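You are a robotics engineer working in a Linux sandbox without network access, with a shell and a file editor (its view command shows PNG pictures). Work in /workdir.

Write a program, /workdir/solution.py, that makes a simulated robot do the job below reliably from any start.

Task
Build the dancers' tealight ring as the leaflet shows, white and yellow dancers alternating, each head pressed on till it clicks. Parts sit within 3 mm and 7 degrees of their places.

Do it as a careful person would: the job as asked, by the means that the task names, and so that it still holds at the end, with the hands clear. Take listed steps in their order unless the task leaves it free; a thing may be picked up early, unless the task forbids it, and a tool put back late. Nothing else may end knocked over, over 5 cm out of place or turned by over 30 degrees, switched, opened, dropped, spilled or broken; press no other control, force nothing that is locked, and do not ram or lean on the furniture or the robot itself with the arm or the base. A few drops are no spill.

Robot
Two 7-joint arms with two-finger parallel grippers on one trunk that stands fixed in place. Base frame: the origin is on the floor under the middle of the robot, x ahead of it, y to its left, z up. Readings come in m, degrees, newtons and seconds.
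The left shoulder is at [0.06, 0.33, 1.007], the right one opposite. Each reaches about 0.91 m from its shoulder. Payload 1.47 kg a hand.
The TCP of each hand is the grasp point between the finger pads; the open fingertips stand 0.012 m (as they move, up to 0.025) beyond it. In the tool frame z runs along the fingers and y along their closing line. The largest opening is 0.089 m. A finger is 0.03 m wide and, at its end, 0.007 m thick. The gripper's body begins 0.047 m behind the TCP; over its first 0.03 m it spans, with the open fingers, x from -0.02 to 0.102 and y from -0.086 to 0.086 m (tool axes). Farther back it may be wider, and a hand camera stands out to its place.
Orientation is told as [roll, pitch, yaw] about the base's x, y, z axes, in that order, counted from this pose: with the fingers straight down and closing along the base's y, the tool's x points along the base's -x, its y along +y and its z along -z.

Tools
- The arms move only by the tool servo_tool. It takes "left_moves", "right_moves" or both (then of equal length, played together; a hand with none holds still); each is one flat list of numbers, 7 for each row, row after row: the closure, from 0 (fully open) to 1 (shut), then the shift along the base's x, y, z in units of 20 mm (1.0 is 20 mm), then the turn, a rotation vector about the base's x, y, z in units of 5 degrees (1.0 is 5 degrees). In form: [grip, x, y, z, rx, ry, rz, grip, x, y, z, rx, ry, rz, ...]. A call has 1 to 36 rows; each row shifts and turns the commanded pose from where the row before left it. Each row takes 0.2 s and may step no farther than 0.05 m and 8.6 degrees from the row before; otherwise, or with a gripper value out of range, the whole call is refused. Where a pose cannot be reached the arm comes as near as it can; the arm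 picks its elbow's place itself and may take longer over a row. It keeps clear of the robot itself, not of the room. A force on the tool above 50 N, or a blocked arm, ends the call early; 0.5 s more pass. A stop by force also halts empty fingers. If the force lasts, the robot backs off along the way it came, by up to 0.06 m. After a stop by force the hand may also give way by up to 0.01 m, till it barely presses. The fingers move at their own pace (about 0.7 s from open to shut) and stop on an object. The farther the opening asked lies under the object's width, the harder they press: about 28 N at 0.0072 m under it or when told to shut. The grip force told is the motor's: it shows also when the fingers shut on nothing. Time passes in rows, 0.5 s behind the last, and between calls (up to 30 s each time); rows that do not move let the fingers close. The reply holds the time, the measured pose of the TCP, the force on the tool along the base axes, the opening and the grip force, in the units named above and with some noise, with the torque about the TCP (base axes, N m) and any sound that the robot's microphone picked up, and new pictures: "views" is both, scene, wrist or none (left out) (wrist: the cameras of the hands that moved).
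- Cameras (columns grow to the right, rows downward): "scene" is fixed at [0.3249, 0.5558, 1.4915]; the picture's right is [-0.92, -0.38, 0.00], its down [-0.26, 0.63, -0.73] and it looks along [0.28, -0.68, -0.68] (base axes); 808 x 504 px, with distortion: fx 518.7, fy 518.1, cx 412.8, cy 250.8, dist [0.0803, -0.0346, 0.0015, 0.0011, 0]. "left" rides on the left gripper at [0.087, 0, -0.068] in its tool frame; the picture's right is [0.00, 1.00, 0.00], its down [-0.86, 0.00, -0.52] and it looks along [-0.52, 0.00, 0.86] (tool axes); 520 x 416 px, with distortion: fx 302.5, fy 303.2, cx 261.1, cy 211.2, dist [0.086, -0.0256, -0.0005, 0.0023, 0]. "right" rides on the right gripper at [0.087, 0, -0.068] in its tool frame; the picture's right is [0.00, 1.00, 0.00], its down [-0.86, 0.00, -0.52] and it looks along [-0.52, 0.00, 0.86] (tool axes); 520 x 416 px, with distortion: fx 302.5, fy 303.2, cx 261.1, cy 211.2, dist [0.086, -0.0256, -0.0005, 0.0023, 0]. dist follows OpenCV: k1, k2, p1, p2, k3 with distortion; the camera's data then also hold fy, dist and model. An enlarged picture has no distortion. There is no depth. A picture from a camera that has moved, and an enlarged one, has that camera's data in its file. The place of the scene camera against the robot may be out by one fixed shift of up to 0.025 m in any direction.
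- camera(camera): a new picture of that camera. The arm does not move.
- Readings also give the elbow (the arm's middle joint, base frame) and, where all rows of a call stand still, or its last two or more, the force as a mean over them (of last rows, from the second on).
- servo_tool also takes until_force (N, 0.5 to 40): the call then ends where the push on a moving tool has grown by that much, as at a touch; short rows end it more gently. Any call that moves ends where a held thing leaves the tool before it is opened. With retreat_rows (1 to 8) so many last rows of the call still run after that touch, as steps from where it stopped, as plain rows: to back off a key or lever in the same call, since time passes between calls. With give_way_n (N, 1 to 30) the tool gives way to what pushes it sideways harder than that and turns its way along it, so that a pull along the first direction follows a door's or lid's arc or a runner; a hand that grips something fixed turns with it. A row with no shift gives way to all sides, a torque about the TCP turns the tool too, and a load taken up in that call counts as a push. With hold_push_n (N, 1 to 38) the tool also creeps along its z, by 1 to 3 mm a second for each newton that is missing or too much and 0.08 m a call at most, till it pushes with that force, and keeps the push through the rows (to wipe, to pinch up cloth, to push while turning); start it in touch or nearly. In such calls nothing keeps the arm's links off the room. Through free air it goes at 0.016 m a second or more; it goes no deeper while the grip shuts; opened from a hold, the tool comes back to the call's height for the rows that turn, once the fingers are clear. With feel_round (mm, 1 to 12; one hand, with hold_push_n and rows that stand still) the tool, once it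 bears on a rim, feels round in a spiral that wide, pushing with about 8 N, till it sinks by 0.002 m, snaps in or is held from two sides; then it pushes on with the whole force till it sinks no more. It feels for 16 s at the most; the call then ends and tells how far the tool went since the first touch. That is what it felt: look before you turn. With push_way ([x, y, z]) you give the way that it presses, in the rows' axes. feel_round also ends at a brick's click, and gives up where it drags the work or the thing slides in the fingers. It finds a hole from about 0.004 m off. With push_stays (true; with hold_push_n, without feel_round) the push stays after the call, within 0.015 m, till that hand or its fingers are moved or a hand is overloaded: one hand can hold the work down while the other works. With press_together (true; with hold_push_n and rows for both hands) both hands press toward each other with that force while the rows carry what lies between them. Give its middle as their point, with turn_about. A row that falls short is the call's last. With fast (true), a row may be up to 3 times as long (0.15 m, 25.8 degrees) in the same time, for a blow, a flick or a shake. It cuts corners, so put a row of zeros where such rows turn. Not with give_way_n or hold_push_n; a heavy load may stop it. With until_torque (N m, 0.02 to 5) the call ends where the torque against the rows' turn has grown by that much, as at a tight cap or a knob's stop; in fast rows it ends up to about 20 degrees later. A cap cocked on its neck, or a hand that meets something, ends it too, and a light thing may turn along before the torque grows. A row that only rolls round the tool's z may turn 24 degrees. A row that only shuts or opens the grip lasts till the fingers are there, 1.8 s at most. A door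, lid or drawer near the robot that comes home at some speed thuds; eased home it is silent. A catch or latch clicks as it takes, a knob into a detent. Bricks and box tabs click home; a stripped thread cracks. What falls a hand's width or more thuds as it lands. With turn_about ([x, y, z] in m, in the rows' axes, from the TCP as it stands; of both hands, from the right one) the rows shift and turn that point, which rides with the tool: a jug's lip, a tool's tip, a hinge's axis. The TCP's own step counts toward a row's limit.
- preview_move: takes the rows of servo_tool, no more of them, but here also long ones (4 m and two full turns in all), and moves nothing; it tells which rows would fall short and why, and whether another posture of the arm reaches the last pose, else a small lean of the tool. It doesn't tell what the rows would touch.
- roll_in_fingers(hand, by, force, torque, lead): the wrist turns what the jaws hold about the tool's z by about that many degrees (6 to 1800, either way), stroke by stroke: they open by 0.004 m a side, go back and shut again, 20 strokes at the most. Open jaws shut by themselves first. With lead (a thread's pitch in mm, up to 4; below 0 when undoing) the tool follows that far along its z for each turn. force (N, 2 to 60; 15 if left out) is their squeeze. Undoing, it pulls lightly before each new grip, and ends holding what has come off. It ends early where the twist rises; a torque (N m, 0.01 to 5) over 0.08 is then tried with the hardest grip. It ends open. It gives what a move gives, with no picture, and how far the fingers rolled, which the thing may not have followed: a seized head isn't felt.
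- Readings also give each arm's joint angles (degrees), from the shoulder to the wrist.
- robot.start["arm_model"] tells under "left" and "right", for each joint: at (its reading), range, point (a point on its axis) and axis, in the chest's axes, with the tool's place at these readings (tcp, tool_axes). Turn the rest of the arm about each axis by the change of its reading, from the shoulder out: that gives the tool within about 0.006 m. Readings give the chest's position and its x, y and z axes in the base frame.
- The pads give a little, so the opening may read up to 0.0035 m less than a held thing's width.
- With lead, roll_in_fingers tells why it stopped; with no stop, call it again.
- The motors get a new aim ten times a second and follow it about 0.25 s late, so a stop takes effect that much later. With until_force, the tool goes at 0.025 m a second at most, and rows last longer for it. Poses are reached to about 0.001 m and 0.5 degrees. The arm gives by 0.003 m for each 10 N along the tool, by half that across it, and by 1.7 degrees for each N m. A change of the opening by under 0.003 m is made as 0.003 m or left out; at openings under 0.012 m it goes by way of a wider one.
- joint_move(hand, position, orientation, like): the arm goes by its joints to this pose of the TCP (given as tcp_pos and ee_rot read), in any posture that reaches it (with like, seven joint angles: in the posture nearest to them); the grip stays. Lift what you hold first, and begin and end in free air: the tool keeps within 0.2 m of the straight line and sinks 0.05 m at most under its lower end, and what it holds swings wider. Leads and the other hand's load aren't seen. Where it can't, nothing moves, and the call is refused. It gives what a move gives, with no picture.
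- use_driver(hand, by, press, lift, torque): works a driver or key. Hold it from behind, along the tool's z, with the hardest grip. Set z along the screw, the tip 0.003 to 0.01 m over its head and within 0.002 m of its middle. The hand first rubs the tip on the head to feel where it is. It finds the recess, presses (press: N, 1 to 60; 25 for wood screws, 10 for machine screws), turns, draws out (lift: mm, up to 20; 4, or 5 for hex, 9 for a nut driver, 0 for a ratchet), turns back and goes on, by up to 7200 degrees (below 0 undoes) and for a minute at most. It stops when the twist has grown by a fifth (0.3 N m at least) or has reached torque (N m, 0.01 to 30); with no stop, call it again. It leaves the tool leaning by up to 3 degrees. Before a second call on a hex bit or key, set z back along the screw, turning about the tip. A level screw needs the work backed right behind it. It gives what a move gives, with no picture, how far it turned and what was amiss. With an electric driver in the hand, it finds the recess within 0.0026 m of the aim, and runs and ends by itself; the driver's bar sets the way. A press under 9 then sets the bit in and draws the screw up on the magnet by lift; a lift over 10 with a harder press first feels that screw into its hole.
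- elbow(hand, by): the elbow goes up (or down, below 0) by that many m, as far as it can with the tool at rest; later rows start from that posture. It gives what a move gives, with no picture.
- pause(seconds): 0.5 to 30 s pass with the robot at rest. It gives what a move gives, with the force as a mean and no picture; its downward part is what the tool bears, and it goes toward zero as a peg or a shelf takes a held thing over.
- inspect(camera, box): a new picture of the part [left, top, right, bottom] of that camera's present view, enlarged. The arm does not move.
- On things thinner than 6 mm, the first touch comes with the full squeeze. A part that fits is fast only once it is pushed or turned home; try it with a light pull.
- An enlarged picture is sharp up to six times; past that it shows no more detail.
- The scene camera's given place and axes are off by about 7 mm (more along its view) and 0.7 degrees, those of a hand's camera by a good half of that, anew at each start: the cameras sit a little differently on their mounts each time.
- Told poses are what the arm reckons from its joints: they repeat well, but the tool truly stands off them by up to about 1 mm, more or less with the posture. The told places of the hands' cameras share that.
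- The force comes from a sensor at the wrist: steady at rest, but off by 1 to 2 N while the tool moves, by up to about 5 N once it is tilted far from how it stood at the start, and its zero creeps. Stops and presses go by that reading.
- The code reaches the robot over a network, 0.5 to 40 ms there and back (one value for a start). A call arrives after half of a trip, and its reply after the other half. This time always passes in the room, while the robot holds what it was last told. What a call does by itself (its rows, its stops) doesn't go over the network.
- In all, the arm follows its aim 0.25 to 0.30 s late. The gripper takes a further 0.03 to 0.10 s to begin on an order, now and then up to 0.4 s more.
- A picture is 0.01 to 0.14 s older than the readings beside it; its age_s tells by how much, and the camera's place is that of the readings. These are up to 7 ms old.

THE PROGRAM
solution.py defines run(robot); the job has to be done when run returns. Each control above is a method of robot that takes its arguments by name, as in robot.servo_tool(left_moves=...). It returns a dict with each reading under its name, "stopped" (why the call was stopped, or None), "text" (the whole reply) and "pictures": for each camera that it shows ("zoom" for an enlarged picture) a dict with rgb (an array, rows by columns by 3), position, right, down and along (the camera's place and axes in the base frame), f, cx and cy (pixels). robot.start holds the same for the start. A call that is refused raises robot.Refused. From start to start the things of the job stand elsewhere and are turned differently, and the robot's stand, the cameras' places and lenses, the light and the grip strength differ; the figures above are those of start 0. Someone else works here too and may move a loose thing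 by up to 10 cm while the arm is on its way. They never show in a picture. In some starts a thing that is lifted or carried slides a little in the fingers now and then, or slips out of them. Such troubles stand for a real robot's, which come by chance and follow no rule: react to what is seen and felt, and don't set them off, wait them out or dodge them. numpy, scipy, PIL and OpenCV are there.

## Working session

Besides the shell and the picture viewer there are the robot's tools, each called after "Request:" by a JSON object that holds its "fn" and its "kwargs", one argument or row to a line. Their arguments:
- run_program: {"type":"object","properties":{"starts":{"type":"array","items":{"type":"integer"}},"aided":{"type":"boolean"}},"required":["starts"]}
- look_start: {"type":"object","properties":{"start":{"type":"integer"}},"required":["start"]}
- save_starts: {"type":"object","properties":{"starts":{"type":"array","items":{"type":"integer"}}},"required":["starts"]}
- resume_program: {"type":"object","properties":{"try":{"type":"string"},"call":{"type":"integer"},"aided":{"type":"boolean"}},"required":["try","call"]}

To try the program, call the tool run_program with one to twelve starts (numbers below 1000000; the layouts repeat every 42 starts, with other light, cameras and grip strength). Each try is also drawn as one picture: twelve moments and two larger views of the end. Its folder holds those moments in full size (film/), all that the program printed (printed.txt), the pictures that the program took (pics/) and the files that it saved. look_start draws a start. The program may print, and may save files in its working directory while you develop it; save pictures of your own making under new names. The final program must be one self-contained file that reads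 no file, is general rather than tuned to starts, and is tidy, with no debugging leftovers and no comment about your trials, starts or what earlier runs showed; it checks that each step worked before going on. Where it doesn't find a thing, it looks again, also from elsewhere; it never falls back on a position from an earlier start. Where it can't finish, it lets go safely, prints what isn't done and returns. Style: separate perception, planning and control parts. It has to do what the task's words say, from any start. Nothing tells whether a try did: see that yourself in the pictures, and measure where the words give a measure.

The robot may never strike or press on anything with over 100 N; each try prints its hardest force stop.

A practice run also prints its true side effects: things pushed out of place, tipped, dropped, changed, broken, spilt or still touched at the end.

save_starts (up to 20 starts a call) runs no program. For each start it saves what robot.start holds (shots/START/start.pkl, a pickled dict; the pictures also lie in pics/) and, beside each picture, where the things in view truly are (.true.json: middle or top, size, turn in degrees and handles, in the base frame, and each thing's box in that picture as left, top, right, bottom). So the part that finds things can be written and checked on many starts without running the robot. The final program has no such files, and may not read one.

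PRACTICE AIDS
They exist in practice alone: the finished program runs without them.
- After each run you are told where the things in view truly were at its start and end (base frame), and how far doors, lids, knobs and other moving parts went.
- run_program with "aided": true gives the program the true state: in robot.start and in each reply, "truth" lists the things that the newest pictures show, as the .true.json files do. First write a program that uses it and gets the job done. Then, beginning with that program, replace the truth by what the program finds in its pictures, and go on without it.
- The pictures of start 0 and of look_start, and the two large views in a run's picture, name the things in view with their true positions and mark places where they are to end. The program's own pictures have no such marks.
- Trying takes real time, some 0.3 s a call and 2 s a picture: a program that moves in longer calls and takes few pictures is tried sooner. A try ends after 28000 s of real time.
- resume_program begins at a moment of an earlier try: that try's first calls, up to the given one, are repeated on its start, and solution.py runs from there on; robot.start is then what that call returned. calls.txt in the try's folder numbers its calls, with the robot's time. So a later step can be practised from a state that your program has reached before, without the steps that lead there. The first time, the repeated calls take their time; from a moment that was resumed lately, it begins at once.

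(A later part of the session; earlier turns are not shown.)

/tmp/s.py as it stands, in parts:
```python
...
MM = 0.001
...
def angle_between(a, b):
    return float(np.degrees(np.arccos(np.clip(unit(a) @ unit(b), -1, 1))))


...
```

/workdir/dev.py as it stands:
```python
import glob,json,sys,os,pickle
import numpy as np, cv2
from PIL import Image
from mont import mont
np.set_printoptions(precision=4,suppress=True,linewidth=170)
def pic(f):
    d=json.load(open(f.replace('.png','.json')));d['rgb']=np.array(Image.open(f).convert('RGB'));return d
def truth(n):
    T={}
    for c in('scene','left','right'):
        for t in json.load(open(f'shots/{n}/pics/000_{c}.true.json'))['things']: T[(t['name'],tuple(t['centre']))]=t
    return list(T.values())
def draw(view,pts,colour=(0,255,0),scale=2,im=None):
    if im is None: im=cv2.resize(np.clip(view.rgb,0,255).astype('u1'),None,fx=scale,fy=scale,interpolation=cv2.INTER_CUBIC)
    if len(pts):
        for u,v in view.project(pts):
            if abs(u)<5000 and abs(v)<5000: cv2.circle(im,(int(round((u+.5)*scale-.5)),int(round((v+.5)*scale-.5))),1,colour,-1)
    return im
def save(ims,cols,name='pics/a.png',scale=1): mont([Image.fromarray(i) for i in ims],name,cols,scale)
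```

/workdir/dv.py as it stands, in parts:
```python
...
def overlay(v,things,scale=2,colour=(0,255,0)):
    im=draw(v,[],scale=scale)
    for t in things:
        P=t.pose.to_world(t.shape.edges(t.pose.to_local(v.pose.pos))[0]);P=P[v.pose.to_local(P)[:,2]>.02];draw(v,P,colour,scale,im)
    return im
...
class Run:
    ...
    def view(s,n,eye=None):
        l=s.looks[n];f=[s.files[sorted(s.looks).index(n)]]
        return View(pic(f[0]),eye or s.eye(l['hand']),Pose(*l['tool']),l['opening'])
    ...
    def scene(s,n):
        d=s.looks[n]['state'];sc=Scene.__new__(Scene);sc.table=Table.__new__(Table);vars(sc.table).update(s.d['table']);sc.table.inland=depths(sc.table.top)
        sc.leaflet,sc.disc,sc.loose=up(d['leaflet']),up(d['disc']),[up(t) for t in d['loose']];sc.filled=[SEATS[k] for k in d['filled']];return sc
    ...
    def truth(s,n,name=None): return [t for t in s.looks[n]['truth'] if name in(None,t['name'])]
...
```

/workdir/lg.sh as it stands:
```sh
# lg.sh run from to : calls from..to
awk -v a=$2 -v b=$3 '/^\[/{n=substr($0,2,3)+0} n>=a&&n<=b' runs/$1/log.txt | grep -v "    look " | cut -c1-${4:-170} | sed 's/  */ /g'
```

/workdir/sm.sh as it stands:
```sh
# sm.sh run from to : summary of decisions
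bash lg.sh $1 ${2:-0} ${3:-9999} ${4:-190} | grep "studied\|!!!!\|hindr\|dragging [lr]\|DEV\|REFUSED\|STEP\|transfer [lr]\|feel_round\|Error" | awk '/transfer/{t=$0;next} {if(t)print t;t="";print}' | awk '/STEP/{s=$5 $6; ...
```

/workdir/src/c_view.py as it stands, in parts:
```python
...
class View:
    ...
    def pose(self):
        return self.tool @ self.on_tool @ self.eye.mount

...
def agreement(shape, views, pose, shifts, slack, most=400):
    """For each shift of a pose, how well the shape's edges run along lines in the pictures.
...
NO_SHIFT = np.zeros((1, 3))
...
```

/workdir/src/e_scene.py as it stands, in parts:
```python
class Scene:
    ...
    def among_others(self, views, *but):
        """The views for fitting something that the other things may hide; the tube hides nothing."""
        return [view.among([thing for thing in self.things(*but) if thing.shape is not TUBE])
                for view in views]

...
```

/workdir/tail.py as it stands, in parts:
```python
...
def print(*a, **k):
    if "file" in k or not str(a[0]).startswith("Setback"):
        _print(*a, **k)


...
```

Request:
{"fn": "run_program", "kwargs": {
  "starts": [152,153,154,155,168,169,170,172],
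  "aided": true
}}

```text
start 152: the program ran to its end; ended at 1279 s after 846 calls; force stops 0; side effects: none; picture: runs/038_start152/film.png
truly, at the start (base frame, m): slotted disc middle [0.602, -0.038, 0.749], turned -78.0 degrees; dancer middle [0.53, 0.275, 0.791], turned -90.0 degrees; dancer middle [0.6, 0.275, 0.791], turned -90.0 degrees; dancer middle [0.67, 0.275, 0.791], turned -90.0 degrees; dancer middle [0.67, 0.185, 0.791], turned -90.0 degrees; dancer middle [0.6, 0.185, 0.791], turned -90.0 degrees; dancer middle [0.53, 0.185, 0.791], turned -90.0 degrees; brass holder middle [0.448, 0.067, 0.752], turned -180.0 degrees; battery tealight middle [0.455, -0.412, 0.763], turned 171.0 degrees; clear tube shade middle [0.457, -0.124, 0.777], turned 77.0 degrees; bead head middle [0.747, -0.198, 0.749], turned 114.0 degrees; bead head middle [0.772, -0.439, 0.749], turned -75.0 degrees; bead head middle [0.45, -0.263, 0.749], turned 59.0 degrees; bead head middle [0.718, -0.446, 0.749], turned 127.0 degrees; bead head middle [0.57, -0.28, 0.757], turned -90.0 degrees; bead head middle [0.524, -0.368, 0.757], turned -88.0 degrees
truly, at the end (base frame, m): slotted disc middle [0.574, -0.02, 0.749], turned -77.0 degrees; dancer middle [0.556, -0.078, 0.791], turned -18.0 degrees; dancer middle [0.615, -0.065, 0.791], turned 43.0 degrees; dancer middle [0.633, -0.006, 0.791], turned 103.0 degrees; dancer middle [0.592, 0.038, 0.791], turned -17.0 degrees; dancer middle [0.533, 0.025, 0.791], turned 43.0 degrees; dancer middle [0.514, -0.033, 0.791], turned -77.0 degrees; brass holder middle [0.574, -0.02, 0.76], turned -179.0 degrees; battery tealight middle [0.575, -0.019, 0.775], turned -158.0 degrees; clear tube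 shade middle [0.575, -0.019, 0.795], turned 77.0 degrees; bead head middle [0.592, 0.038, 0.834], turned 159.0 degrees; bead head middle [0.533, 0.025, 0.834], turned 34.0 degrees; bead head middle [0.633, -0.006, 0.834], turned 81.0 degrees; bead head middle [0.556, -0.078, 0.834], turned 142.0 degrees; bead head middle [0.514, -0.033, 0.834], turned -89.0 degrees; bead head middle [0.615, -0.065, 0.834], turned -107.0 degrees
The ring is built.
filled 15 calls 846 clock 1279.0 real 1575

start 153: the program ran to its end; ended at 1129 s after 815 calls; force stops 0; side effects: none; picture: runs/038_start153/film.png
truly, at the start (base frame, m): slotted disc middle [0.63, -0.003, 0.749], turned -90.0 degrees; dancer middle [0.515, 0.346, 0.791], turned -101.0 degrees; dancer middle [0.583, 0.332, 0.791], turned -101.0 degrees; dancer middle [0.652, 0.319, 0.791], turned -101.0 degrees; dancer middle [0.635, 0.231, 0.791], turned -101.0 degrees; dancer middle [0.566, 0.244, 0.791], turned -101.0 degrees; dancer middle [0.497, 0.257, 0.791], turned -101.0 degrees; brass holder middle [0.448, -0.123, 0.752], turned 76.0 degrees; battery tealight middle [0.444, -0.216, 0.763], turned -97.0 degrees; clear tube shade middle [0.685, -0.213, 0.785], turned -88.0 degrees; bead head middle [0.688, -0.404, 0.749], turned -153.0 degrees; bead head middle [0.516, -0.378, 0.749], turned 176.0 degrees; bead head middle [0.69, -0.465, 0.749], turned 105.0 degrees; bead head middle [0.724, -0.351, 0.749], turned -51.0 degrees; bead head middle [0.585, -0.217, 0.757], turned -88.0 degrees; bead head middle [0.46, -0.339, 0.749], turned 50.0 degrees
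truly, at the end (base frame, m): slotted disc middle [0.603, 0.076, 0.749], turned -90.0 degrees; dancer middle [0.664, 0.077, 0.791], turned 90.0 degrees; dancer middle [0.634, 0.024, 0.791], turned -150.0 degrees; dancer middle [0.573, 0.024, 0.791], turned 150.0 degrees; dancer middle [0.542, 0.076, 0.791], turned 90.0 degrees; dancer middle [0.573, 0.129, 0.791], turned 30.0 degrees; dancer middle [0.634, 0.129, 0.791], turned 150.0 degrees; brass holder middle [0.604, 0.076, 0.76], turned 79.0 degrees; battery tealight middle [0.604, 0.077, 0.775], turned -86.0 degrees; clear tube shade middle [0.604, 0.077, 0.795], turned -72.0 degrees; bead head middle [0.664, 0.077, 0.834], turned -130.0 degrees; bead head middle [0.542, 0.076, 0.834], turned 165.0 degrees; bead head middle [0.573, 0.129, 0.834], turned -150.0 degrees; bead head middle [0.573, 0.024, 0.834], turned 11.0 degrees; bead head middle [0.634, 0.024, 0.834], turned -88.0 degrees; bead head middle [0.634, 0.129, 0.834], turned 79.0 degrees
The ring is built.
filled 15 calls 815 clock 1129.2 real 1412

start 154: the program ran to its end; ended at 1638 s after 1148 calls; force stops 0; side effects: none; picture: runs/038_start154/film.png
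truly, at the start (base frame, m): slotted disc middle [0.492, 0.012, 0.749], turned -103.0 degrees; dancer middle [0.428, 0.344, 0.791], turned -94.0 degrees; dancer middle [0.498, 0.339, 0.791], turned -94.0 degrees; dancer middle [0.568, 0.334, 0.791], turned -94.0 degrees; dancer middle [0.562, 0.244, 0.791], turned -94.0 degrees; dancer middle [0.492, 0.249, 0.791], turned -94.0 degrees; dancer middle [0.422, 0.254, 0.791], turned -94.0 degrees; brass holder middle [0.332, -0.197, 0.752], turned -68.0 degrees; battery tealight middle [0.568, -0.315, 0.77], turned -172.0 degrees; clear tube shade middle [0.757, -0.262, 0.777], turned 22.0 degrees; bead head middle [0.354, -0.295, 0.749], turned 115.0 degrees; bead head middle [0.523, -0.424, 0.749], turned -98.0 degrees; bead head middle [0.383, -0.367, 0.749], turned 50.0 degrees; bead head middle [0.446, -0.361, 0.749], turned -19.0 degrees; bead head middle [0.47, -0.23, 0.757], turned -90.0 degrees; bead head middle [0.346, -0.063, 0.749], turned 61.0 degrees
truly, at the end (base frame, m): slotted disc middle [0.492, 0.012, 0.749], turned -103.0 degrees; dancer middle [0.534, 0.057, 0.791], turned 137.0 degrees; dancer middle [0.451, -0.032, 0.791], turned -43.0 degrees; dancer middle [0.51, -0.046, 0.791], turned -163.0 degrees; dancer middle [0.552, -0.002, 0.791], turned -103.0 degrees; dancer middle [0.433, 0.026, 0.791], turned -103.0 degrees; dancer middle [0.475, 0.07, 0.791], turned -163.0 degrees; brass holder middle [0.492, 0.012, 0.76], turned -67.0 degrees; battery tealight middle [0.493, 0.013, 0.775], turned -141.0 degrees; clear tube shade middle [0.492, 0.012, 0.795], turned 111.0 degrees; bead head middle [0.433, 0.026, 0.834], turned -164.0 degrees; bead head middle [0.534, 0.057, 0.834],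 turned 176.0 degrees; bead head middle [0.552, -0.002, 0.834], turned 79.0 degrees; bead head middle [0.51, -0.046, 0.834], turned 73.0 degrees; bead head middle [0.475, 0.07, 0.834], turned -53.0 degrees; bead head middle [0.451, -0.032, 0.834], turned 60.0 degrees
The ring is built.
filled 15 calls 1148 clock 1637.6 real 2048

start 155: the program ran to its end; ended at 1329 s after 932 calls; force stops 0; side effects: none; picture: runs/038_start155/film.png
truly, at the start (base frame, m): slotted disc middle [0.71, -0.017, 0.749], turned -109.0 degrees; dancer middle [0.603, 0.282, 0.791], turned -91.0 degrees; dancer middle [0.673, 0.28, 0.791], turned -91.0 degrees; dancer middle [0.743, 0.279, 0.791], turned -91.0 degrees; dancer middle [0.741, 0.189, 0.791], turned -91.0 degrees; dancer middle [0.671, 0.19, 0.791], turned -91.0 degrees; dancer middle [0.601, 0.192, 0.791], turned -91.0 degrees; brass holder middle [0.536, -0.299, 0.752], turned -53.0 degrees; battery tealight middle [0.856, -0.297, 0.763], turned 101.0 degrees; clear tube shade middle [0.62, -0.401, 0.781], turned -166.0 degrees; bead head middle [0.541, 0.008, 0.749], turned 139.0 degrees; bead head middle [0.646, -0.509, 0.749], turned 168.0 degrees; bead head middle [0.554, -0.202, 0.749], turned 41.0 degrees; bead head middle [0.725, -0.392, 0.749], turned 0.0 degrees; bead head middle [0.67, -0.28, 0.757], turned -90.0 degrees; bead head middle [0.772, -0.369, 0.757], turned -49.0 degrees
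truly, at the end (base frame, m): slotted disc middle [0.6, 0.023, 0.749], turned -109.0 degrees; dancer middle [0.647, 0.063, 0.791], turned -49.0 degrees; dancer middle [0.555, -0.018, 0.791], turned -49.0 degrees; dancer middle [0.543, 0.042, 0.791], turned -109.0 degrees; dancer middle [0.659, 0.003, 0.791], turned -109.0 degrees; dancer middle [0.612, -0.037, 0.791], turned 11.0 degrees; dancer middle [0.589, 0.083, 0.791], turned 11.0 degrees; brass holder middle [0.601, 0.023, 0.76], turned -25.0 degrees; battery tealight middle [0.6, 0.022, 0.775], turned 124.0 degrees; clear tube shade middle [0.601, 0.023, 0.795], turned -50.0 degrees; bead head middle [0.612, -0.037, 0.834], turned 109.0 degrees; bead head middle [0.647, 0.063, 0.834], turned -145.0 degrees; bead head middle [0.589, 0.083, 0.834], turned 41.0 degrees; bead head middle [0.543, 0.042, 0.834], turned 62.0 degrees; bead head middle [0.555, -0.018, 0.834], turned -69.0 degrees; bead head middle [0.659, 0.003, 0.834], turned -39.0 degrees
The ring is built.
filled 15 calls 932 clock 1329.5 real 1617

start 168: the program ran to its end; ended at 2106 s after 1258 calls; force stops 0; side effects: ring head1 on the floor; picture: runs/038_start168/film.png
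truly, at the start (base frame, m): slotted disc middle [0.687, -0.029, 0.749], turned -83.0 degrees; dancer middle [0.555, 0.28, 0.791], turned -86.0 degrees; dancer middle [0.624, 0.285, 0.791], turned -86.0 degrees; dancer middle [0.694, 0.29, 0.791], turned -86.0 degrees; dancer middle [0.7, 0.2, 0.791], turned -86.0 degrees; dancer middle [0.631, 0.195, 0.791], turned -86.0 degrees; dancer middle [0.561, 0.19, 0.791], turned -86.0 degrees; brass holder middle [0.582, -0.452, 0.752], turned 9.0 degrees; battery tealight middle [0.844, -0.287, 0.763], turned -162.0 degrees; clear tube shade middle [0.672, -0.438, 0.777], turned 91.0 degrees; bead head middle [0.502, -0.212, 0.749], turned 164.0 degrees; bead head middle [0.555, -0.097, 0.749], turned 107.0 degrees; bead head middle [0.509, -0.144, 0.749], turned 168.0 degrees; bead head middle [0.857, -0.383, 0.749], turned -52.0 degrees; bead head middle [0.633, -0.272, 0.757], turned -87.0 degrees; bead head middle [0.498, -0.29, 0.749], turned 33.0 degrees
truly, at the end (base frame, m): slotted disc middle [0.603, 0.015, 0.749], turned -85.0 degrees; dancer middle [0.664, 0.021, 0.791], turned -85.0 degrees; dancer middle [0.628, 0.07, 0.791], turned -25.0 degrees; dancer middle [0.577, -0.04, 0.791], turned -25.0 degrees; dancer middle [0.638, -0.035, 0.791], turned -146.0 degrees; dancer middle [0.568, 0.065, 0.791], turned 35.0 degrees; dancer middle [0.542, 0.01, 0.791], turned -85.0 degrees; brass holder middle [0.603, 0.016, 0.76], turned 60.0 degrees; battery tealight middle [0.603, 0.015, 0.775], turned -134.0 degrees; clear tube shade middle [0.603, 0.015, 0.795], turned 131.0 degrees; bead head middle [0.577, -0.04, 0.834], turned 136.0 degrees; bead head middle [0.24, -0.224, 0.009], turned -34.0 degrees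; bead head middle [0.628, 0.07, 0.834], turned -158.0 degrees; bead head middle [0.664, 0.021, 0.834], turned -20.0 degrees; bead head middle [0.542, 0.01, 0.834], turned -66.0 degrees; bead head middle [0.568, 0.065, 0.834], turned 66.0 degrees
filled 14 calls 1258 clock 2105.7 real 2516

start 169: the program ran to its end; ended at 1107 s after 809 calls; force stops 0; side effects: none; picture: runs/038_start169/film.png
truly, at the start (base frame, m): slotted disc middle [0.492, 0.018, 0.749], turned -73.0 degrees; dancer middle [0.405, 0.316, 0.791], turned -81.0 degrees; dancer middle [0.474, 0.327, 0.791], turned -81.0 degrees; dancer middle [0.543, 0.338, 0.791], turned -81.0 degrees; dancer middle [0.558, 0.249, 0.791], turned -81.0 degrees; dancer middle [0.489, 0.238, 0.791], turned -81.0 degrees; dancer middle [0.42, 0.227, 0.791], turned -81.0 degrees; brass holder middle [0.345, 0.04, 0.752], turned 33.0 degrees; battery tealight middle [0.527, -0.3, 0.77], turned -89.0 degrees; clear tube shade middle [0.572, -0.238, 0.785], turned -89.0 degrees; bead head middle [0.349, -0.193, 0.749], turned -91.0 degrees; bead head middle [0.699, -0.319, 0.749], turned -121.0 degrees; bead head middle [0.658, -0.378, 0.749], turned -146.0 degrees; bead head middle [0.341, -0.267, 0.749], turned 2.0 degrees; bead head middle [0.472, -0.238, 0.757], turned -89.0 degrees; bead head middle [0.506, -0.387, 0.749], turned -143.0 degrees
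truly, at the end (base frame, m): slotted disc middle [0.492, 0.018, 0.749], turned -73.0 degrees; dancer middle [0.551, 0.037, 0.791], turned -73.0 degrees; dancer middle [0.506, 0.078, 0.791], turned -13.0 degrees; dancer middle [0.448, 0.06, 0.791], turned -133.0 degrees; dancer middle [0.537, -0.023, 0.791], turned 47.0 degrees; dancer middle [0.479, -0.041, 0.791], turned -13.0 degrees; dancer middle [0.434, 0.0, 0.791], turned -73.0 degrees; brass holder middle [0.493, 0.018, 0.76], turned 38.0 degrees; battery tealight middle [0.493, 0.019, 0.775], turned -86.0 degrees; clear tube shade middle [0.493, 0.018, 0.795], turned -69.0 degrees; bead head middle [0.537, -0.023, 0.834], turned 91.0 degrees; bead head middle [0.434, 0.0, 0.834], turned -91.0 degrees; bead head middle [0.506, 0.078, 0.834], turned -70.0 degrees; bead head middle [0.448, 0.06, 0.834], turned -25.0 degrees; bead head middle [0.479, -0.041, 0.834], turned -60.0 degrees; bead head middle [0.551, 0.037, 0.834], turned -95.0 degrees
The ring is built.
filled 15 calls 809 clock 1106.6 real 1400

start 170: the program ran to its end; ended at 1118 s after 758 calls; force stops 0; side effects: none; picture: runs/038_start170/film.png
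truly, at the start (base frame, m): slotted disc middle [0.542, 0.091, 0.749], turned -97.0 degrees; dancer middle [0.466, 0.387, 0.791], turned -97.0 degrees; dancer middle [0.536, 0.378, 0.791], turned -97.0 degrees; dancer middle [0.605, 0.369, 0.791], turned -97.0 degrees; dancer middle [0.594, 0.28, 0.791], turned -97.0 degrees; dancer middle [0.524, 0.289, 0.791], turned -97.0 degrees; dancer middle [0.455, 0.298, 0.791], turned -97.0 degrees; brass holder middle [0.485, -0.328, 0.752], turned -151.0 degrees; battery tealight middle [0.404, 0.012, 0.763], turned -62.0 degrees; clear tube shade middle [0.632, -0.371, 0.777], turned 91.0 degrees; bead head middle [0.384, -0.129, 0.749], turned -63.0 degrees; bead head middle [0.378, -0.252, 0.749], turned 12.0 degrees; bead head middle [0.722, -0.177, 0.749], turned 46.0 degrees; bead head middle [0.56, -0.263, 0.757], turned 23.0 degrees; bead head middle [0.52, -0.18, 0.757], turned -90.0 degrees; bead head middle [0.427, -0.116, 0.749], turned -91.0 degrees
truly, at the end (base frame, m): slotted disc middle [0.543, 0.091, 0.749], turned -97.0 degrees; dancer middle [0.482, 0.098, 0.791], turned 83.0 degrees; dancer middle [0.506, 0.042, 0.791], turned 143.0 degrees; dancer middle [0.567, 0.035, 0.791], turned -157.0 degrees; dancer middle [0.604, 0.084, 0.791], turned 83.0 degrees; dancer middle [0.58, 0.139, 0.791], turned 144.0 degrees; dancer middle [0.519, 0.147, 0.791], turned -157.0 degrees; brass holder middle [0.543, 0.091, 0.76], turned -120.0 degrees; battery tealight middle [0.543, 0.09, 0.775], turned -35.0 degrees; clear tube shade middle [0.543, 0.091, 0.795], turned 130.0 degrees; bead head middle [0.58, 0.139, 0.834], turned -6.0 degrees; bead head middle [0.604, 0.084, 0.834], turned -18.0 degrees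; bead head middle [0.519, 0.147, 0.834], turned -11.0 degrees; bead head middle [0.506, 0.042, 0.834], turned 83.0 degrees; bead head middle [0.567, 0.035, 0.834], turned -159.0 degrees; bead head middle [0.482, 0.098, 0.834], turned 22.0 degrees
The ring is built.
filled 15 calls 758 clock 1118.1 real 1404

start 172: the program ran to its end; ended at 964 s after 701 calls; force stops 0; side effects: none; picture: runs/038_start172/film.png
truly, at the start (base frame, m): slotted disc middle [0.594, 0.033, 0.749], turned -84.0 degrees; dancer middle [0.516, 0.342, 0.791], turned -99.0 degrees; dancer middle [0.586, 0.331, 0.791], turned -99.0 degrees; dancer middle [0.655, 0.32, 0.791], turned -99.0 degrees; dancer middle [0.64, 0.231, 0.791], turned -99.0 degrees; dancer middle [0.571, 0.242, 0.791], turned -99.0 degrees; dancer middle [0.502, 0.253, 0.791], turned -99.0 degrees; brass holder middle [0.792, -0.245, 0.752], turned 90.0 degrees; battery tealight middle [0.457, -0.402, 0.763], turned 89.0 degrees; clear tube shade middle [0.761, -0.342, 0.777], turned -52.0 degrees; bead head middle [0.458, -0.062, 0.749], turned -83.0 degrees; bead head middle [0.659, -0.423, 0.749], turned 33.0 degrees; bead head middle [0.461, -0.244, 0.749], turned -155.0 degrees; bead head middle [0.44, 0.054, 0.749], turned -165.0 degrees; bead head middle [0.572, -0.241, 0.757], turned -89.0 degrees; bead head middle [0.68, -0.368, 0.749], turned -63.0 degrees
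truly, at the end (base frame, m): slotted disc middle [0.595, 0.033, 0.749], turned -84.0 degrees; dancer middle [0.656, 0.039, 0.791], turned 96.0 degrees; dancer middle [0.631, -0.016, 0.791], turned -144.0 degrees; dancer middle [0.57, -0.022, 0.791], turned 155.0 degrees; dancer middle [0.534, 0.027, 0.791], turned -84.0 degrees; dancer middle [0.56, 0.083, 0.791], turned 36.0 degrees; dancer middle [0.62, 0.089, 0.791], turned -24.0 degrees; brass holder middle [0.595, 0.034, 0.76], turned 95.0 degrees; battery tealight middle [0.596, 0.034, 0.775], turned 145.0 degrees; clear tube shade middle [0.595, 0.034, 0.795], turned -16.0 degrees; bead head middle [0.62, 0.089, 0.834], turned -44.0 degrees; bead head middle [0.56, 0.083, 0.834], turned 129.0 degrees; bead head middle [0.57, -0.022, 0.834], turned -178.0 degrees; bead head middle [0.534, 0.027, 0.834], turned 39.0 degrees; bead head middle [0.631, -0.016, 0.834], turned -56.0 degrees; bead head middle [0.656, 0.039, 0.834], turned 34.0 degrees
The ring is built.
filled 15 calls 701 clock 964.2 real 1186
```

```bash
cd /workdir; for d in runs/038_*; do echo "## $d"; grep -a '!!!!' $d/log.txt | cut -c1-150; done; bash sm.sh 037_start151 600 933 | grep -v STEP | cut -c1-180 | tail -32
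```

```text
## runs/038_start152
[162  235.4] !!!! TROUBLE DEV dropped white dancer @ fill/_insert2
[208  324.3] !!!! TROUBLE the fingers did not close on the white dancer @ fill/pick
[255  422.0] !!!! TROUBLE the fingers did not close on the white dancer @ fill/pick
[310  536.9] !!!! TROUBLE the fingers did not close on the white dancer @ fill/pick
[608  971.6] !!!! TROUBLE DEV dropped head @ fill/_insert2
## runs/038_start153
[ 57   97.1] !!!! TROUBLE the disc is not where it was @ make_room/move_disc/pick/confirmed
[207  284.8] !!!! TROUBLE DEV dropped white dancer @ fill/_insert2
[534  734.3] !!!! TROUBLE DEV dropped head @ fill/_insert2
## runs/038_start154
[227  309.0] !!!! TROUBLE DEV dropped yellow dancer @ fill/_insert2
[395  548.6] !!!! TROUBLE the head is not where it was @ fill/pick/confirmed
[437  605.9] !!!! TROUBLE DEV dropped head @ fill/_insert2
[511  717.3] !!!! TROUBLE no hand can take the head @ make_room/unblock
[682 1014.6] !!!! TROUBLE no hand can take the head @ make_room/unblock
## runs/038_start155
[297  416.1] !!!! TROUBLE DEV dropped yellow dancer @ fill/_insert2
[659  943.8] !!!! TROUBLE DEV dropped head @ fill/_insert2
## runs/038_start168
[ 66  110.5] !!!! TROUBLE the disc slipped out of the fingers @ make_room/move_disc/move/line/rows/call
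[325  453.7] !!!! TROUBLE DEV dropped yellow dancer @ fill/_insert2
[400  605.2] !!!! TROUBLE the yellow dancer is not where it was @ fill/put_aside/pick/confirmed
[444  711.7] !!!! TROUBLE the yellow dancer is not where it was @ fill/put_aside/pick/confirmed
[490  811.5] !!!! TROUBLE the yellow dancer is not where it was @ fill/put_aside/pick/confirmed
[552  935.6] !!!! TROUBLE the yellow dancer slipped out of the fingers @ fill/put_aside/pick/rise/move/line/rows/call
[639 1103.8] !!!! TROUBLE the yellow dancer is not where it was @ fill/put_aside/pick/confirmed
[915 1490.5] !!!! TROUBLE DEV dropped head @ fill/_insert2
[979 1588.2] !!!! TROUBLE no loose head is in sight @ fill/choose
[1061 1727.1] !!!! TROUBLE no loose head is in sight @ fill/choose
[1103 1816.2] !!!! TROUBLE no loose head is in sight @ fill/choose
[1146 1902.0] !!!! TROUBLE no loose head is in sight @ fill/choose
[1183 1969.9] !!!! TROUBLE no loose head is in sight @ fill/choose
[1228 2047.2] !!!! TROUBLE no loose head is in sight @ fill/choose
[1258 2105.7] !!!! TROUBLE no loose head is in sight @ fill/choose
## runs/038_start169
[175  230.0] !!!! TROUBLE DEV dropped white dancer @ fill/_insert2
[568  784.6] !!!! TROUBLE DEV dropped head @ fill/_insert2
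## runs/038_start170
[ 74  126.6] !!!! TROUBLE the holder slipped out of the fingers @ fill/_insert2/insert/travel/fly/swing/call
[178  280.9] !!!! TROUBLE DEV dropped white dancer @ fill/_insert2
[383  571.1] !!!! TROUBLE DEV dropped head @ fill/_insert2
[431  645.5] !!!! TROUBLE the right hand met something @ fill/_insert2/insert/move
[465  688.2] !!!! TROUBLE the left hand met something @ fill/_insert2/insert/move
[477  718.8] !!!! TROUBLE the head does not go in @ carry_on/_insert2/insert
[499  753.5] !!!! TROUBLE the head is not where it was @ fill/pick/confirmed
## runs/038_start172
[115  181.0] !!!! TROUBLE the tealight is not where it was @ fill/pick/confirmed
[294  416.8] !!!! TROUBLE DEV dropped yellow dancer @ fill/_insert2
[552  752.9] !!!! TROUBLE DEV dropped head @ fill/_insert2
[605 838.3] studied head [ 0.4835 -0.2898 0.7563] lean 90.0 yaw 9.9 sc 0.84 | err [ 1.5 0.2 -0.7] tilt 90 yaw -90.0 
[611 847.5] transfer right grip [21. -0. 5.] pitch -65 open 0.039 [[ 0.488 -0.29 0.777] tilt 25 cam -2 c15] [[ 0.486 -0.29 0.779] tilt 25 cam -0 c15] 
[635 882.2] studied head [ 0.4824 -0.2901 0.7565] lean 90.0 yaw -175.6 sc 0.84 | err [ 1.4 -0.1 -1.5] tilt 90 yaw -89.0 
[643 894.2] transfer right grip [21. -0. 5.] pitch -65 open 0.039 [[ 0.487 -0.29 0.778] tilt 25 cam 1 c15] [[ 0.486 -0.29 0.779] tilt 25 cam -0 c15] 
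[666 926.5] studied head [ 0.4829 -0.29 0.7565] lean 90.0 yaw -4.4 sc 0.85 | err [ 0.9 0. -0.5] tilt 90 yaw -91.0 
[673 936.4] transfer right grip [21. -0. 5.] pitch -65 open 0.039 [[ 0.487 -0.29 0.778] tilt 25 cam -1 c16] [[ 0.486 -0.29 0.779] tilt 25 cam -0 c18] 
[696 972.1] studied head [ 0.4829 -0.2891 0.7562] lean 90.0 yaw -142.8 sc 0.82 | err [ 0.9 0.9 -0.8] tilt 90 yaw -90.0 
[704 983.5] transfer right grip [-21. 0. 14.] pitch -65 open 0.039 [[ 0.479 -0.289 0.777] tilt 25 cam 0 c32] [[ 0.478 -0.29 0.779] tilt 25 cam -0 c20] 
[729 1023.0] studied head [ 0.485 -0.291 0.7567] lean 90.0 yaw 89.5 sc 0.84 | err [ 1. 1. -1.3] tilt 90 yaw -90.0 
[736 1033.1] transfer right grip [-17. 0. 24.] pitch -30 open 0.039 [[ 0.471 -0.291 0.774] tilt 60 cam -0 c95] [[ 0.482 -0.273 0.777] tilt 30 cam 90 c69] 
[753 1064.6] REFUSED joint_move it found no way there; nothing moved {'hand': 'right', 'position': array([ 0.529, -0.183, 0.886]), 'orientation': array([ 10.317, 12.127, -130.817])
[768 1081.4] studied head [ 0.483 -0.2883 0.7564] lean 0.0 yaw -2.3 sc 0.81 | err [ 1. 0.7 -0.6] tilt 0 yaw -10.0 
[768 1081.4] transfer right grip [ 0. 0. 28.] pitch 0 open 0.039 [[ 0.483 -0.288 0.775] tilt 0 cam 88 c16] [[0.544 0.068 0.852] tilt 0 cam 8 c8] 
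[773 1090.2] !!!! TROUBLE the head is not where it was @ fill/pick/confirmed
[804 1137.8] studied head [0.5591 0.0151 0.7901] lean 0.0 yaw 0.0 sc 0.00 | err [ 52.1 -3.9 -43.9] tilt 0 yaw 11.0 
[809 1151.2] studied head [0.4477 0.3434 0.7501] lean 90.0 yaw 179.7 sc 0.46 | err [-156.3 283.4 -83.9] tilt 0 yaw 36.0 
[814 1164.8] studied head [ 0.682 -0.2064 0.7489] lean 0.0 yaw -3.4 sc 0.86 | err [ 1. 1.6 -0.1] tilt 0 yaw -152.0 
[814 1164.8] transfer right grip [ 3. 0. 29.] pitch -15 open 0.039 [[ 0.685 -0.205 0.769] tilt 15 cam -153 c79] [[0.544 0.071 0.853] tilt 15 cam -82 c22] 
[829 1188.8] !!!! TROUBLE the disc is not where it was @ fill/_insert2/insert/aim/follow_disc
[839 1219.5] . servo r 2r g1.00 d[0. 0. 0.] {'hold_push_n': 6, 'feel_round': 4} -> [0.5465 0.0705 0.8505] F [-0.3 0.2 7.9] w 0.0189 
[857 1242.8] studied head [ 0.5495 -0.2979 0.7565] lean 0.1 yaw -1.6 sc 0.82 | err [ 1.5 1.1 -0.5] tilt 0 yaw -10.0 
[857 1242.8] transfer right grip [ 0. 0. 28.] pitch 0 open 0.039 [[ 0.549 -0.298 0.775] tilt 0 cam -2 c0] [[ 0.53 -0.036 0.852] tilt 0 cam 38 c0] 
[875 1280.8] . servo r 2r g1.00 d[0. 0. 0.] {'hold_push_n': 6, 'feel_round': 4} -> [ 0.531 -0.0345 0.8511] F [-0.6 -0.5 7.8] w 0.0189 
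[893 1301.2] studied head [ 0.5213 -0.1692 0.7565] lean 0.0 yaw 0.5 sc 0.83 | err [ 1.3 0.8 -0.5] tilt 0 yaw -90.0 
[893 1301.2] transfer right grip [ 0. 0. 28.] pitch 0 open 0.039 [[ 0.521 -0.169 0.775] tilt 0 cam 16 c0] [[0.629 0.004 0.852] tilt 0 cam 23 c0] 
[912 1342.2] . servo r 2r g1.00 d[0. 0. 0.] {'hold_push_n': 6, 'feel_round': 4} -> [0.6279 0.005 0.8518] F [-0.6 -0.5 8. ] w 0.0189 
```

```bash
cd /workdir; bash lg.sh 038_start152 162 360 200 | grep -a "studied\|transfer [lr]\|confirmed\|TROUBLE\|g1.00 d\[0. 0. 0.\] ->\|in_hand\|drag" | grep -av "1.13\|1.129" | cut -c1-200 | head -60
```

```text
[162 235.4] !!!! TROUBLE DEV dropped white dancer @ fill/_insert2
[199 307.8] studied white dancer [0.5999 0.184 0.7912] lean 0.4 yaw -89.8 sc 0.59 | err [-0.1 -1. 0.2] tilt 0 yaw -90.0 (1.9s)
[199 307.8] transfer left grip [ 0. 0. 82.] pitch 0 open 0.028 [[0.6 0.184 0.83 ] tilt 0 cam -90 c3] [[ 0.632 -0.006 0.83 ] tilt 0 cam -77 c2] (0.2s)
[202 312.8] confirmed white dancer [0.6001 0.184 0.7912] lean 0.4 yaw -89.9 sc 0.00 | err [ 0.1 -1. 0.2] tilt 0 yaw -90.0 (0.0s)
[204 314.2] confirmed white dancer [0.6001 0.1842 0.7913] lean 0.2 yaw -89.8 sc 0.00 | err [ 0.1 -0.8 0.3] tilt 0 yaw -90.0 (0.0s)
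[207 323.1] . servo l 2r g1.00 d[0. 0. 0.] -> [0.6003 0.1848 0.8297] F [ 0.9 0. -0.1] w 0.0161 
[208 324.3] !!!! TROUBLE the fingers did not close on the white dancer @ fill/pick
[246 403.5] studied white dancer [0.5955 0.1836 0.7915] lean 0.4 yaw 90.6 sc 0.59 | err [ 0.5 -1.4 0.5] tilt 0 yaw -89.0 (1.8s)
[246 403.5] transfer left grip [ 0. 0. 82.] pitch 0 open 0.028 [[0.595 0.184 0.83 ] tilt 0 cam 91 c14] [[ 0.632 -0.006 0.83 ] tilt 0 cam 103 c18] (0.3s)
[249 410.5] confirmed white dancer [0.5956 0.184 0.7915] lean 0.4 yaw 90.6 sc 0.00 | err [ 0.6 -1. 0.5] tilt 0 yaw -89.0 (0.0s)
[251 412.0] confirmed white dancer [0.5953 0.1835 0.7916] lean 0.3 yaw 90.5 sc 0.00 | err [ 0.3 -1.5 0.6] tilt 0 yaw -89.0 (0.0s)
[254 420.9] . servo l 2r g1.00 d[0. 0. 0.] -> [0.5953 0.1837 0.8288] F [ 0.9 -0.1 0.1] w 0.0161 
[255 422.0] !!!! TROUBLE the fingers did not close on the white dancer @ fill/pick
[293 509.2] studied yellow dancer [0.6538 0.1828 0.7914] lean 11.9 yaw 89.0 sc 0.70 | err [-0.2 -1.2 0.4] tilt 12 yaw -91.0 (0.6s)
[297 514.2] studied yellow dancer [0.5139 0.1849 0.7915] lean 11.8 yaw 88.8 sc 0.71 | err [-0.1 -1.1 0.5] tilt 12 yaw -91.0 (0.6s)
[301 518.6] studied white dancer [0.5909 0.1839 0.7914] lean 0.1 yaw 90.9 sc 0.57 | err [-0.1 -1.1 0.4] tilt 0 yaw -89.0 (1.7s)
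[301 518.6] transfer left grip [ 0. 0. 82.] pitch 0 open 0.028 [[0.591 0.184 0.83 ] tilt 0 cam 91 c41] [[ 0.632 -0.006 0.83 ] tilt 0 cam -77 c4] (0.4s)
[304 525.5] confirmed white dancer [0.5913 0.184 0.7914] lean 0.1 yaw 91.0 sc 0.00 | err [ 0.3 -1. 0.4] tilt 0 yaw -89.0 (0.0s)
[306 526.9] confirmed white dancer [0.5911 0.1838 0.7914] lean 0.0 yaw 90.8 sc 0.00 | err [ 0.1 -1.2 0.4] tilt 0 yaw -89.0 (0.0s)
[309 535.8] . servo l 2r g1.00 d[0. 0. 0.] -> [0.5916 0.1833 0.8299] F [ 1.6 -0.2 1.1] w 0.0156 
[310 536.9] !!!! TROUBLE the fingers did not close on the white dancer @ fill/pick
[345 619.6] studied white dancer [0.6461 0.2718 0.7912] lean 11.8 yaw 88.6 sc 0.69 | err [ 0.1 -1.2 0.2] tilt 12 yaw -91.0 (0.6s)
[349 624.5] studied white dancer [0.6054 0.1782 0.7756] lean 74.8 yaw 33.2 sc 0.62 | err [-0.6 -1.8 -0.4] tilt 75 yaw -147.0 (0.7s)
[353 630.7] studied yellow dancer [0.6438 0.1824 0.7914] lean 11.9 yaw 88.8 sc 0.69 | err [ 0.8 -0.6 0.4] tilt 12 yaw -91.0 (0.7s)
[357 637.8] studied yellow dancer [0.5758 0.2736 0.7908] lean 11.8 yaw 88.5 sc 0.72 | err [-0.2 -1.4 -0.2] tilt 12 yaw -91.0 (0.7s)
```

```bash
cd /workdir; bash lg.sh 038_start168 325 720 200 | grep -a "studied\|transfer [lr]\|confirmed\|TROUBLE\|in_hand\|drag" | awk '/transfer/{t=$0;next} {if(t)print t;t="";print}' | cut -c1-190 | head -60
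```

```text
[325 453.7] !!!! TROUBLE DEV dropped yellow dancer @ fill/_insert2
[360 537.2] studied yellow dancer [0.7018 0.004 0.7495] lean 85.3 yaw 177.6 sc 0.83 | err [ 0.8 0. -3.5] tilt 85 yaw 177.0 (0.7s)
[364 541.6] studied yellow dancer [0.7008 0.0042 0.7517] lean 85.3 yaw 177.5 sc 0.83 | err [-0.2 0.2 -1.3] tilt 85 yaw 177.0 (0.7s)
[364 541.6] dragging right [[ 0.701 -0.018 0.787] tilt 0 cam -15 c54] by [ 0.017 -0.047 -0.008] (1.0s)
[382 577.0] studied yellow dancer [ 0.7232 -0.0329 0.7424] lean 89.9 yaw -10.7 sc 0.85 | err [ 0.2 0.1 -1.6] tilt 90 yaw 170.0 (1.4s)
[390 589.4] studied yellow dancer [ 0.7229 -0.033 0.7434] lean 90.0 yaw -10.8 sc 0.74 | err [-0.1 -0. -0.6] tilt 90 yaw 170.0 (0.2s)
[390 589.4] transfer right grip [ 0. 23. 68.] pitch -30 open 0.072 [[ 0.719 -0.057 0.766] tilt 60 cam 78 c57] [[ 0.585 -0.428 0.808] tilt 30 cam -0 c24] (0.2s)
[400 605.2] confirmed TROUBLE the yellow dancer is not where it was
[400 605.2] !!!! TROUBLE the yellow dancer is not where it was @ fill/put_aside/pick/confirmed
[435 694.8] studied yellow dancer [ 0.7227 -0.033 0.7431] lean 90.8 yaw 169.9 sc 0.76 | err [-0.3 -0. -0.9] tilt 90 yaw 170.0 (0.2s)
[438 700.7] studied yellow dancer [ 0.7232 -0.0331 0.7422] lean 90.2 yaw 169.4 sc 0.82 | err [ 0.2 -0.1 -1.8] tilt 90 yaw 170.0 (0.2s)
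[438 700.7] transfer right grip [ 0. 23. 68.] pitch -30 open 0.072 [[ 0.719 -0.057 0.765] tilt 60 cam 80 c64] [[ 0.622 -0.451 0.808] tilt 30 cam 90 c25] (0.2s)
[444 711.7] confirmed TROUBLE the yellow dancer is not where it was
[444 711.7] !!!! TROUBLE the yellow dancer is not where it was @ fill/put_aside/pick/confirmed
[483 798.8] studied yellow dancer [ 0.7223 -0.0329 0.7423] lean 89.9 yaw 169.2 sc 0.84 | err [-0.7 0.1 -1.7] tilt 90 yaw 170.0 (0.2s)
[486 804.8] studied yellow dancer [ 0.7225 -0.0331 0.7429] lean 90.2 yaw 169.3 sc 0.84 | err [-0.5 -0.1 -1.1] tilt 90 yaw 170.0 (0.2s)
[486 804.8] transfer right grip [ 0. 23. 68.] pitch -30 open 0.072 [[ 0.718 -0.057 0.766] tilt 60 cam 79 c87] [[ 0.635 -0.406 0.808] tilt 30 cam 60 c20] (0.2s)
[490 811.5] confirmed TROUBLE the yellow dancer is not where it was
[490 811.5] !!!! TROUBLE the yellow dancer is not where it was @ fill/put_aside/pick/confirmed
[536 910.9] studied yellow dancer [ 0.7229 -0.033 0.7435] lean 90.5 yaw 169.0 sc 0.77 | err [-0.1 -0. -0.5] tilt 90 yaw 170.0 (1.5s)
[541 921.0] studied yellow dancer [ 0.7229 -0.0329 0.7434] lean 90.1 yaw 169.2 sc 0.84 | err [-0.1 0.1 -0.6] tilt 90 yaw 170.0 (0.2s)
[541 921.0] transfer right grip [ 0. 24. 62.] pitch -50 open 0.072 [[ 0.719 -0.051 0.768] tilt 40 cam 79 c118] [[ 0.636 -0.405 0.802] tilt 50 cam 60 c33] (0.2s)
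[545 927.6] confirmed yellow dancer [ 0.7213 -0.0356 0.7434] lean 90.0 yaw 169.4 sc 0.00 | err [-1.7 -2.6 -0.6] tilt 90 yaw 170.0 (0.0s)
[547 929.4] confirmed yellow dancer [ 0.722 -0.0353 0.7434] lean 90.0 yaw 169.4 sc 0.00 | err [-1. -2.3 -0.6] tilt 90 yaw 170.0 (0.0s)
[552 935.6] !!!! TROUBLE the yellow dancer slipped out of the fingers @ fill/put_aside/pick/rise/move/line/rows/call
[587 1014.8] studied yellow dancer [ 0.7233 -0.019 0.7445] lean 89.6 yaw -159.6 sc 0.81 | err [0.3 0. 0.5] tilt 90 yaw -160.0 (0.2s)
[590 1020.5] studied yellow dancer [ 0.723 -0.0189 0.7435] lean 90.0 yaw -159.9 sc 0.85 | err [ 0. 0.1 -0.5] tilt 90 yaw -160.0 (0.2s)
[590 1020.5] dragging right [[ 0.736 -0.04 0.774] tilt 15 cam -0 c45] by [ 0. -0.05 0.001] (1.4s)
[608 1057.6] studied yellow dancer [ 0.7233 -0.0648 0.7434] lean 90.0 yaw -160.8 sc 0.83 | err [-0.7 0.2 -0.6] tilt 90 yaw -160.0 (0.2s)
[612 1064.8] studied yellow dancer [ 0.7238 -0.0645 0.7421] lean 91.1 yaw -161.0 sc 0.80 | err [-0.2 0.5 -1.9] tilt 90 yaw -160.0 (0.2s)
[612 1064.8] transfer right grip [ 0. -24. 13.] pitch 90 open 0.052 [[ 0.714 -0.036 0.766] tilt 1 cam -71 c44] [[ 0.648 -0.459 0.768] tilt 0 cam -150 c23] (0.1s)
[615 1070.5] confirmed yellow dancer [ 0.7228 -0.065 0.7421] lean 91.0 yaw -160.8 sc 0.00 | err [-1.2 -0. -1.9] tilt 90 yaw -160.0 (0.0s)
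[617 1072.4] confirmed yellow dancer [ 0.7235 -0.0657 0.7423] lean 90.9 yaw -160.9 sc 0.00 | err [-0.5 -0.7 -1.7] tilt 90 yaw -160.0 (0.0s)
[623 1079.2] in_hand yellow dancer [ 0.7046 -0.074 0.8674] lean 90.3 yaw -160.9 sc 0.82 | err [-0.4 -1. -0.6] tilt 90 yaw -160.0 change [ 0.1 0.4 -0.7] (0.1s)
[625 1081.1] in_hand yellow dancer [ 0.6222 -0.4753 0.8663] lean 89.1 yaw 120.0 sc 0.83 | err [-0.8 0.7 0.3] tilt 89 yaw 121.0 change [-0.2 -0.7 -0.3] (0.1s)
[635 1096.2] studied yellow dancer [ 0.6234 -0.475 0.7427] lean 89.7 yaw 119.8 sc 0.82 | err [ 0.4 -0. -1.3] tilt 90 yaw 120.0 (0.2s)
[635 1096.2] transfer right grip [ 0. 24. 64.] pitch -40 open 0.072 [[ 0.606 -0.485 0.767] tilt 50 cam 30 c136] [[ 0.518 -0.449 0.804] tilt 40 cam 60 c52] (0.2s)
[639 1103.8] confirmed TROUBLE the yellow dancer is not where it was
[639 1103.8] !!!! TROUBLE the yellow dancer is not where it was @ fill/put_aside/pick/confirmed
[676 1184.6] studied yellow dancer [ 0.6248 -0.4747 0.7431] lean 89.1 yaw 118.9 sc 0.74 | err [ 1.8 0.3 -0.9] tilt 90 yaw 120.0 (1.5s)
[680 1191.0] studied yellow dancer [ 0.6235 -0.4747 0.742 ] lean 89.8 yaw 119.4 sc 0.84 | err [ 0.5 0.3 -2. ] tilt 90 yaw 120.0 (0.2s)
[680 1191.0] transfer right grip [ 0. 24. 62.] pitch -50 open 0.072 [[ 0.608 -0.484 0.766] tilt 40 cam 30 c78] [[ 0.523 -0.47 0.802] tilt 50 cam -30 c50] (0.1s)
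[684 1197.5] confirmed yellow dancer [ 0.6209 -0.4753 0.742 ] lean 89.7 yaw 120.0 sc 0.00 | err [-2.1 -0.3 -2. ] tilt 90 yaw 120.0 (0.0s)
[686 1199.3] confirmed yellow dancer [ 0.6214 -0.4754 0.7421] lean 89.7 yaw 119.9 sc 0.00 | err [-1.6 -0.4 -1.9] tilt 90 yaw 120.0 (0.0s)
[692 1206.4] in_hand yellow dancer [ 0.6218 -0.4758 0.8647] lean 89.6 yaw -60.1 sc 0.84 | err [-2.2 -0.8 -2.3] tilt 90 yaw 120.0 change [ 0.4 0.4 -0.1] (0.1s)
[695 1210.6] in_hand yellow dancer [ 0.5023 -0.4582 0.9028] lean 0.7 yaw -120.1 sc 0.81 | err [-0.7 -0.2 -1.2] tilt 0 yaw 60.0 change [1.2 0. 1.3] (0.1s)
[706 1224.4] studied yellow dancer [ 0.5039 -0.4586 0.7835] lean 0.2 yaw 59.1 sc 0.75 | err [ 0.9 -0.6 0.5] tilt 0 yaw 60.0 (0.5s)
[706 1224.4] transfer right grip [-6. 0. 80.] pitch -24 open 0.028 [[ 0.507 -0.453 0.82 ] tilt 24 cam 59 c143] [[ 0.632 -0.039 0.828] tilt 24 cam -145 c162] (0.3s)
[709 1228.1] confirmed yellow dancer [ 0.505 -0.4582 0.7835] lean 0.3 yaw 58.9 sc 0.00 | err [ 2. -0.2 0.5] tilt 0 yaw 60.0 (0.0s)
[711 1229.7] confirmed yellow dancer [ 0.5047 -0.4573 0.7834] lean 0.3 yaw 59.1 sc 0.00 | err [1.7 0.7 0.4] tilt 0 yaw 60.0 (0.0s)
[717 1237.5] in_hand yellow dancer [ 0.5052 -0.4576 0.9046] lean 0.8 yaw -120.7 sc 0.57 | err [ 2.2 0.4 -0.4] tilt 0 yaw 59.0 change [-0.3 1.4 -0. ] (0.1s)
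```

```bash
cd /workdir; cat > x.py <<'E'
from dv import *
ims=[]
for name,ns in (('038_start168',(400,444,545,639)),('038_start152',(197,199,202,204))):
  R=Run(name)
  for n in ns:
    k=min(R.looks,key=lambda m:abs(m-n));v=R.view(k);sc=R.scene(k)
    part=max([t for t in sc.loose if isinstance(t.shape,Dancer)],key=lambda t:-angle_between(v.pose.axis,t.middle-v.pose.pos))
    vs=sc.among_others([v],part)
    print(k,part.shape.name,np.round(part.middle,3),agreement(part.shape,vs,part.pose,NO_SHIFT,.5*MM),agreement(part.shape,[v],part.pose,NO_SHIFT,.5*MM),angle_between(part.pose.rot[:,1],v.pose.pos-part.middle))
    im=cv2.resize(overlay(v,[part],1),(520,416));cv2.putText(im,str(k),(5,20),0,.7,(0,0,255),2);ims.append(im)
cv2.imwrite('pics/x.png',np.vstack([np.hstack(ims[:4]),np.hstack(ims[4:])])[...,::-1])
print([(t['centre'],t['tilt'],t['yaw']) for t in R.truth(199,'dancer')])
E
python x.py
```

```text
400 yellow dancer [ 0.723 -0.033  0.743] [0.2761] [0.2761] 7.800151320128414
444 yellow dancer [ 0.723 -0.033  0.742] [0.2065] [0.2065] 172.38522333095545
545 yellow dancer [ 0.723 -0.033  0.743] [0.3601] [0.3601] 177.92005387159958
639 yellow dancer [ 0.623 -0.475  0.743] [0.3344] [0.3344] 176.95290564589945
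197 white dancer [0.671 0.275 0.791] [0.5296] [0.5296] 56.80763212568152
199 white dancer [0.601 0.184 0.791] [0.3166] [0.3166] 116.28345208739758
202 yellow dancer [0.601 0.274 0.791] [0.5332] [0.5332] 89.4148636102624
204 white dancer [0.6   0.184 0.791] [0.677] [0.677] 89.8153465677598
[([0.611, 0.18, 0.778], 71, -88.0), ([0.6, 0.275, 0.791], 0, -90.0), ([0.67, 0.275, 0.791], 0, -90.0), ([0.67, 0.185, 0.791], 0, -90.0), ([0.6, 0.185, 0.791], 0, -90.0), ([0.53, 0.185, 0.791], 0, -90.0)]
```

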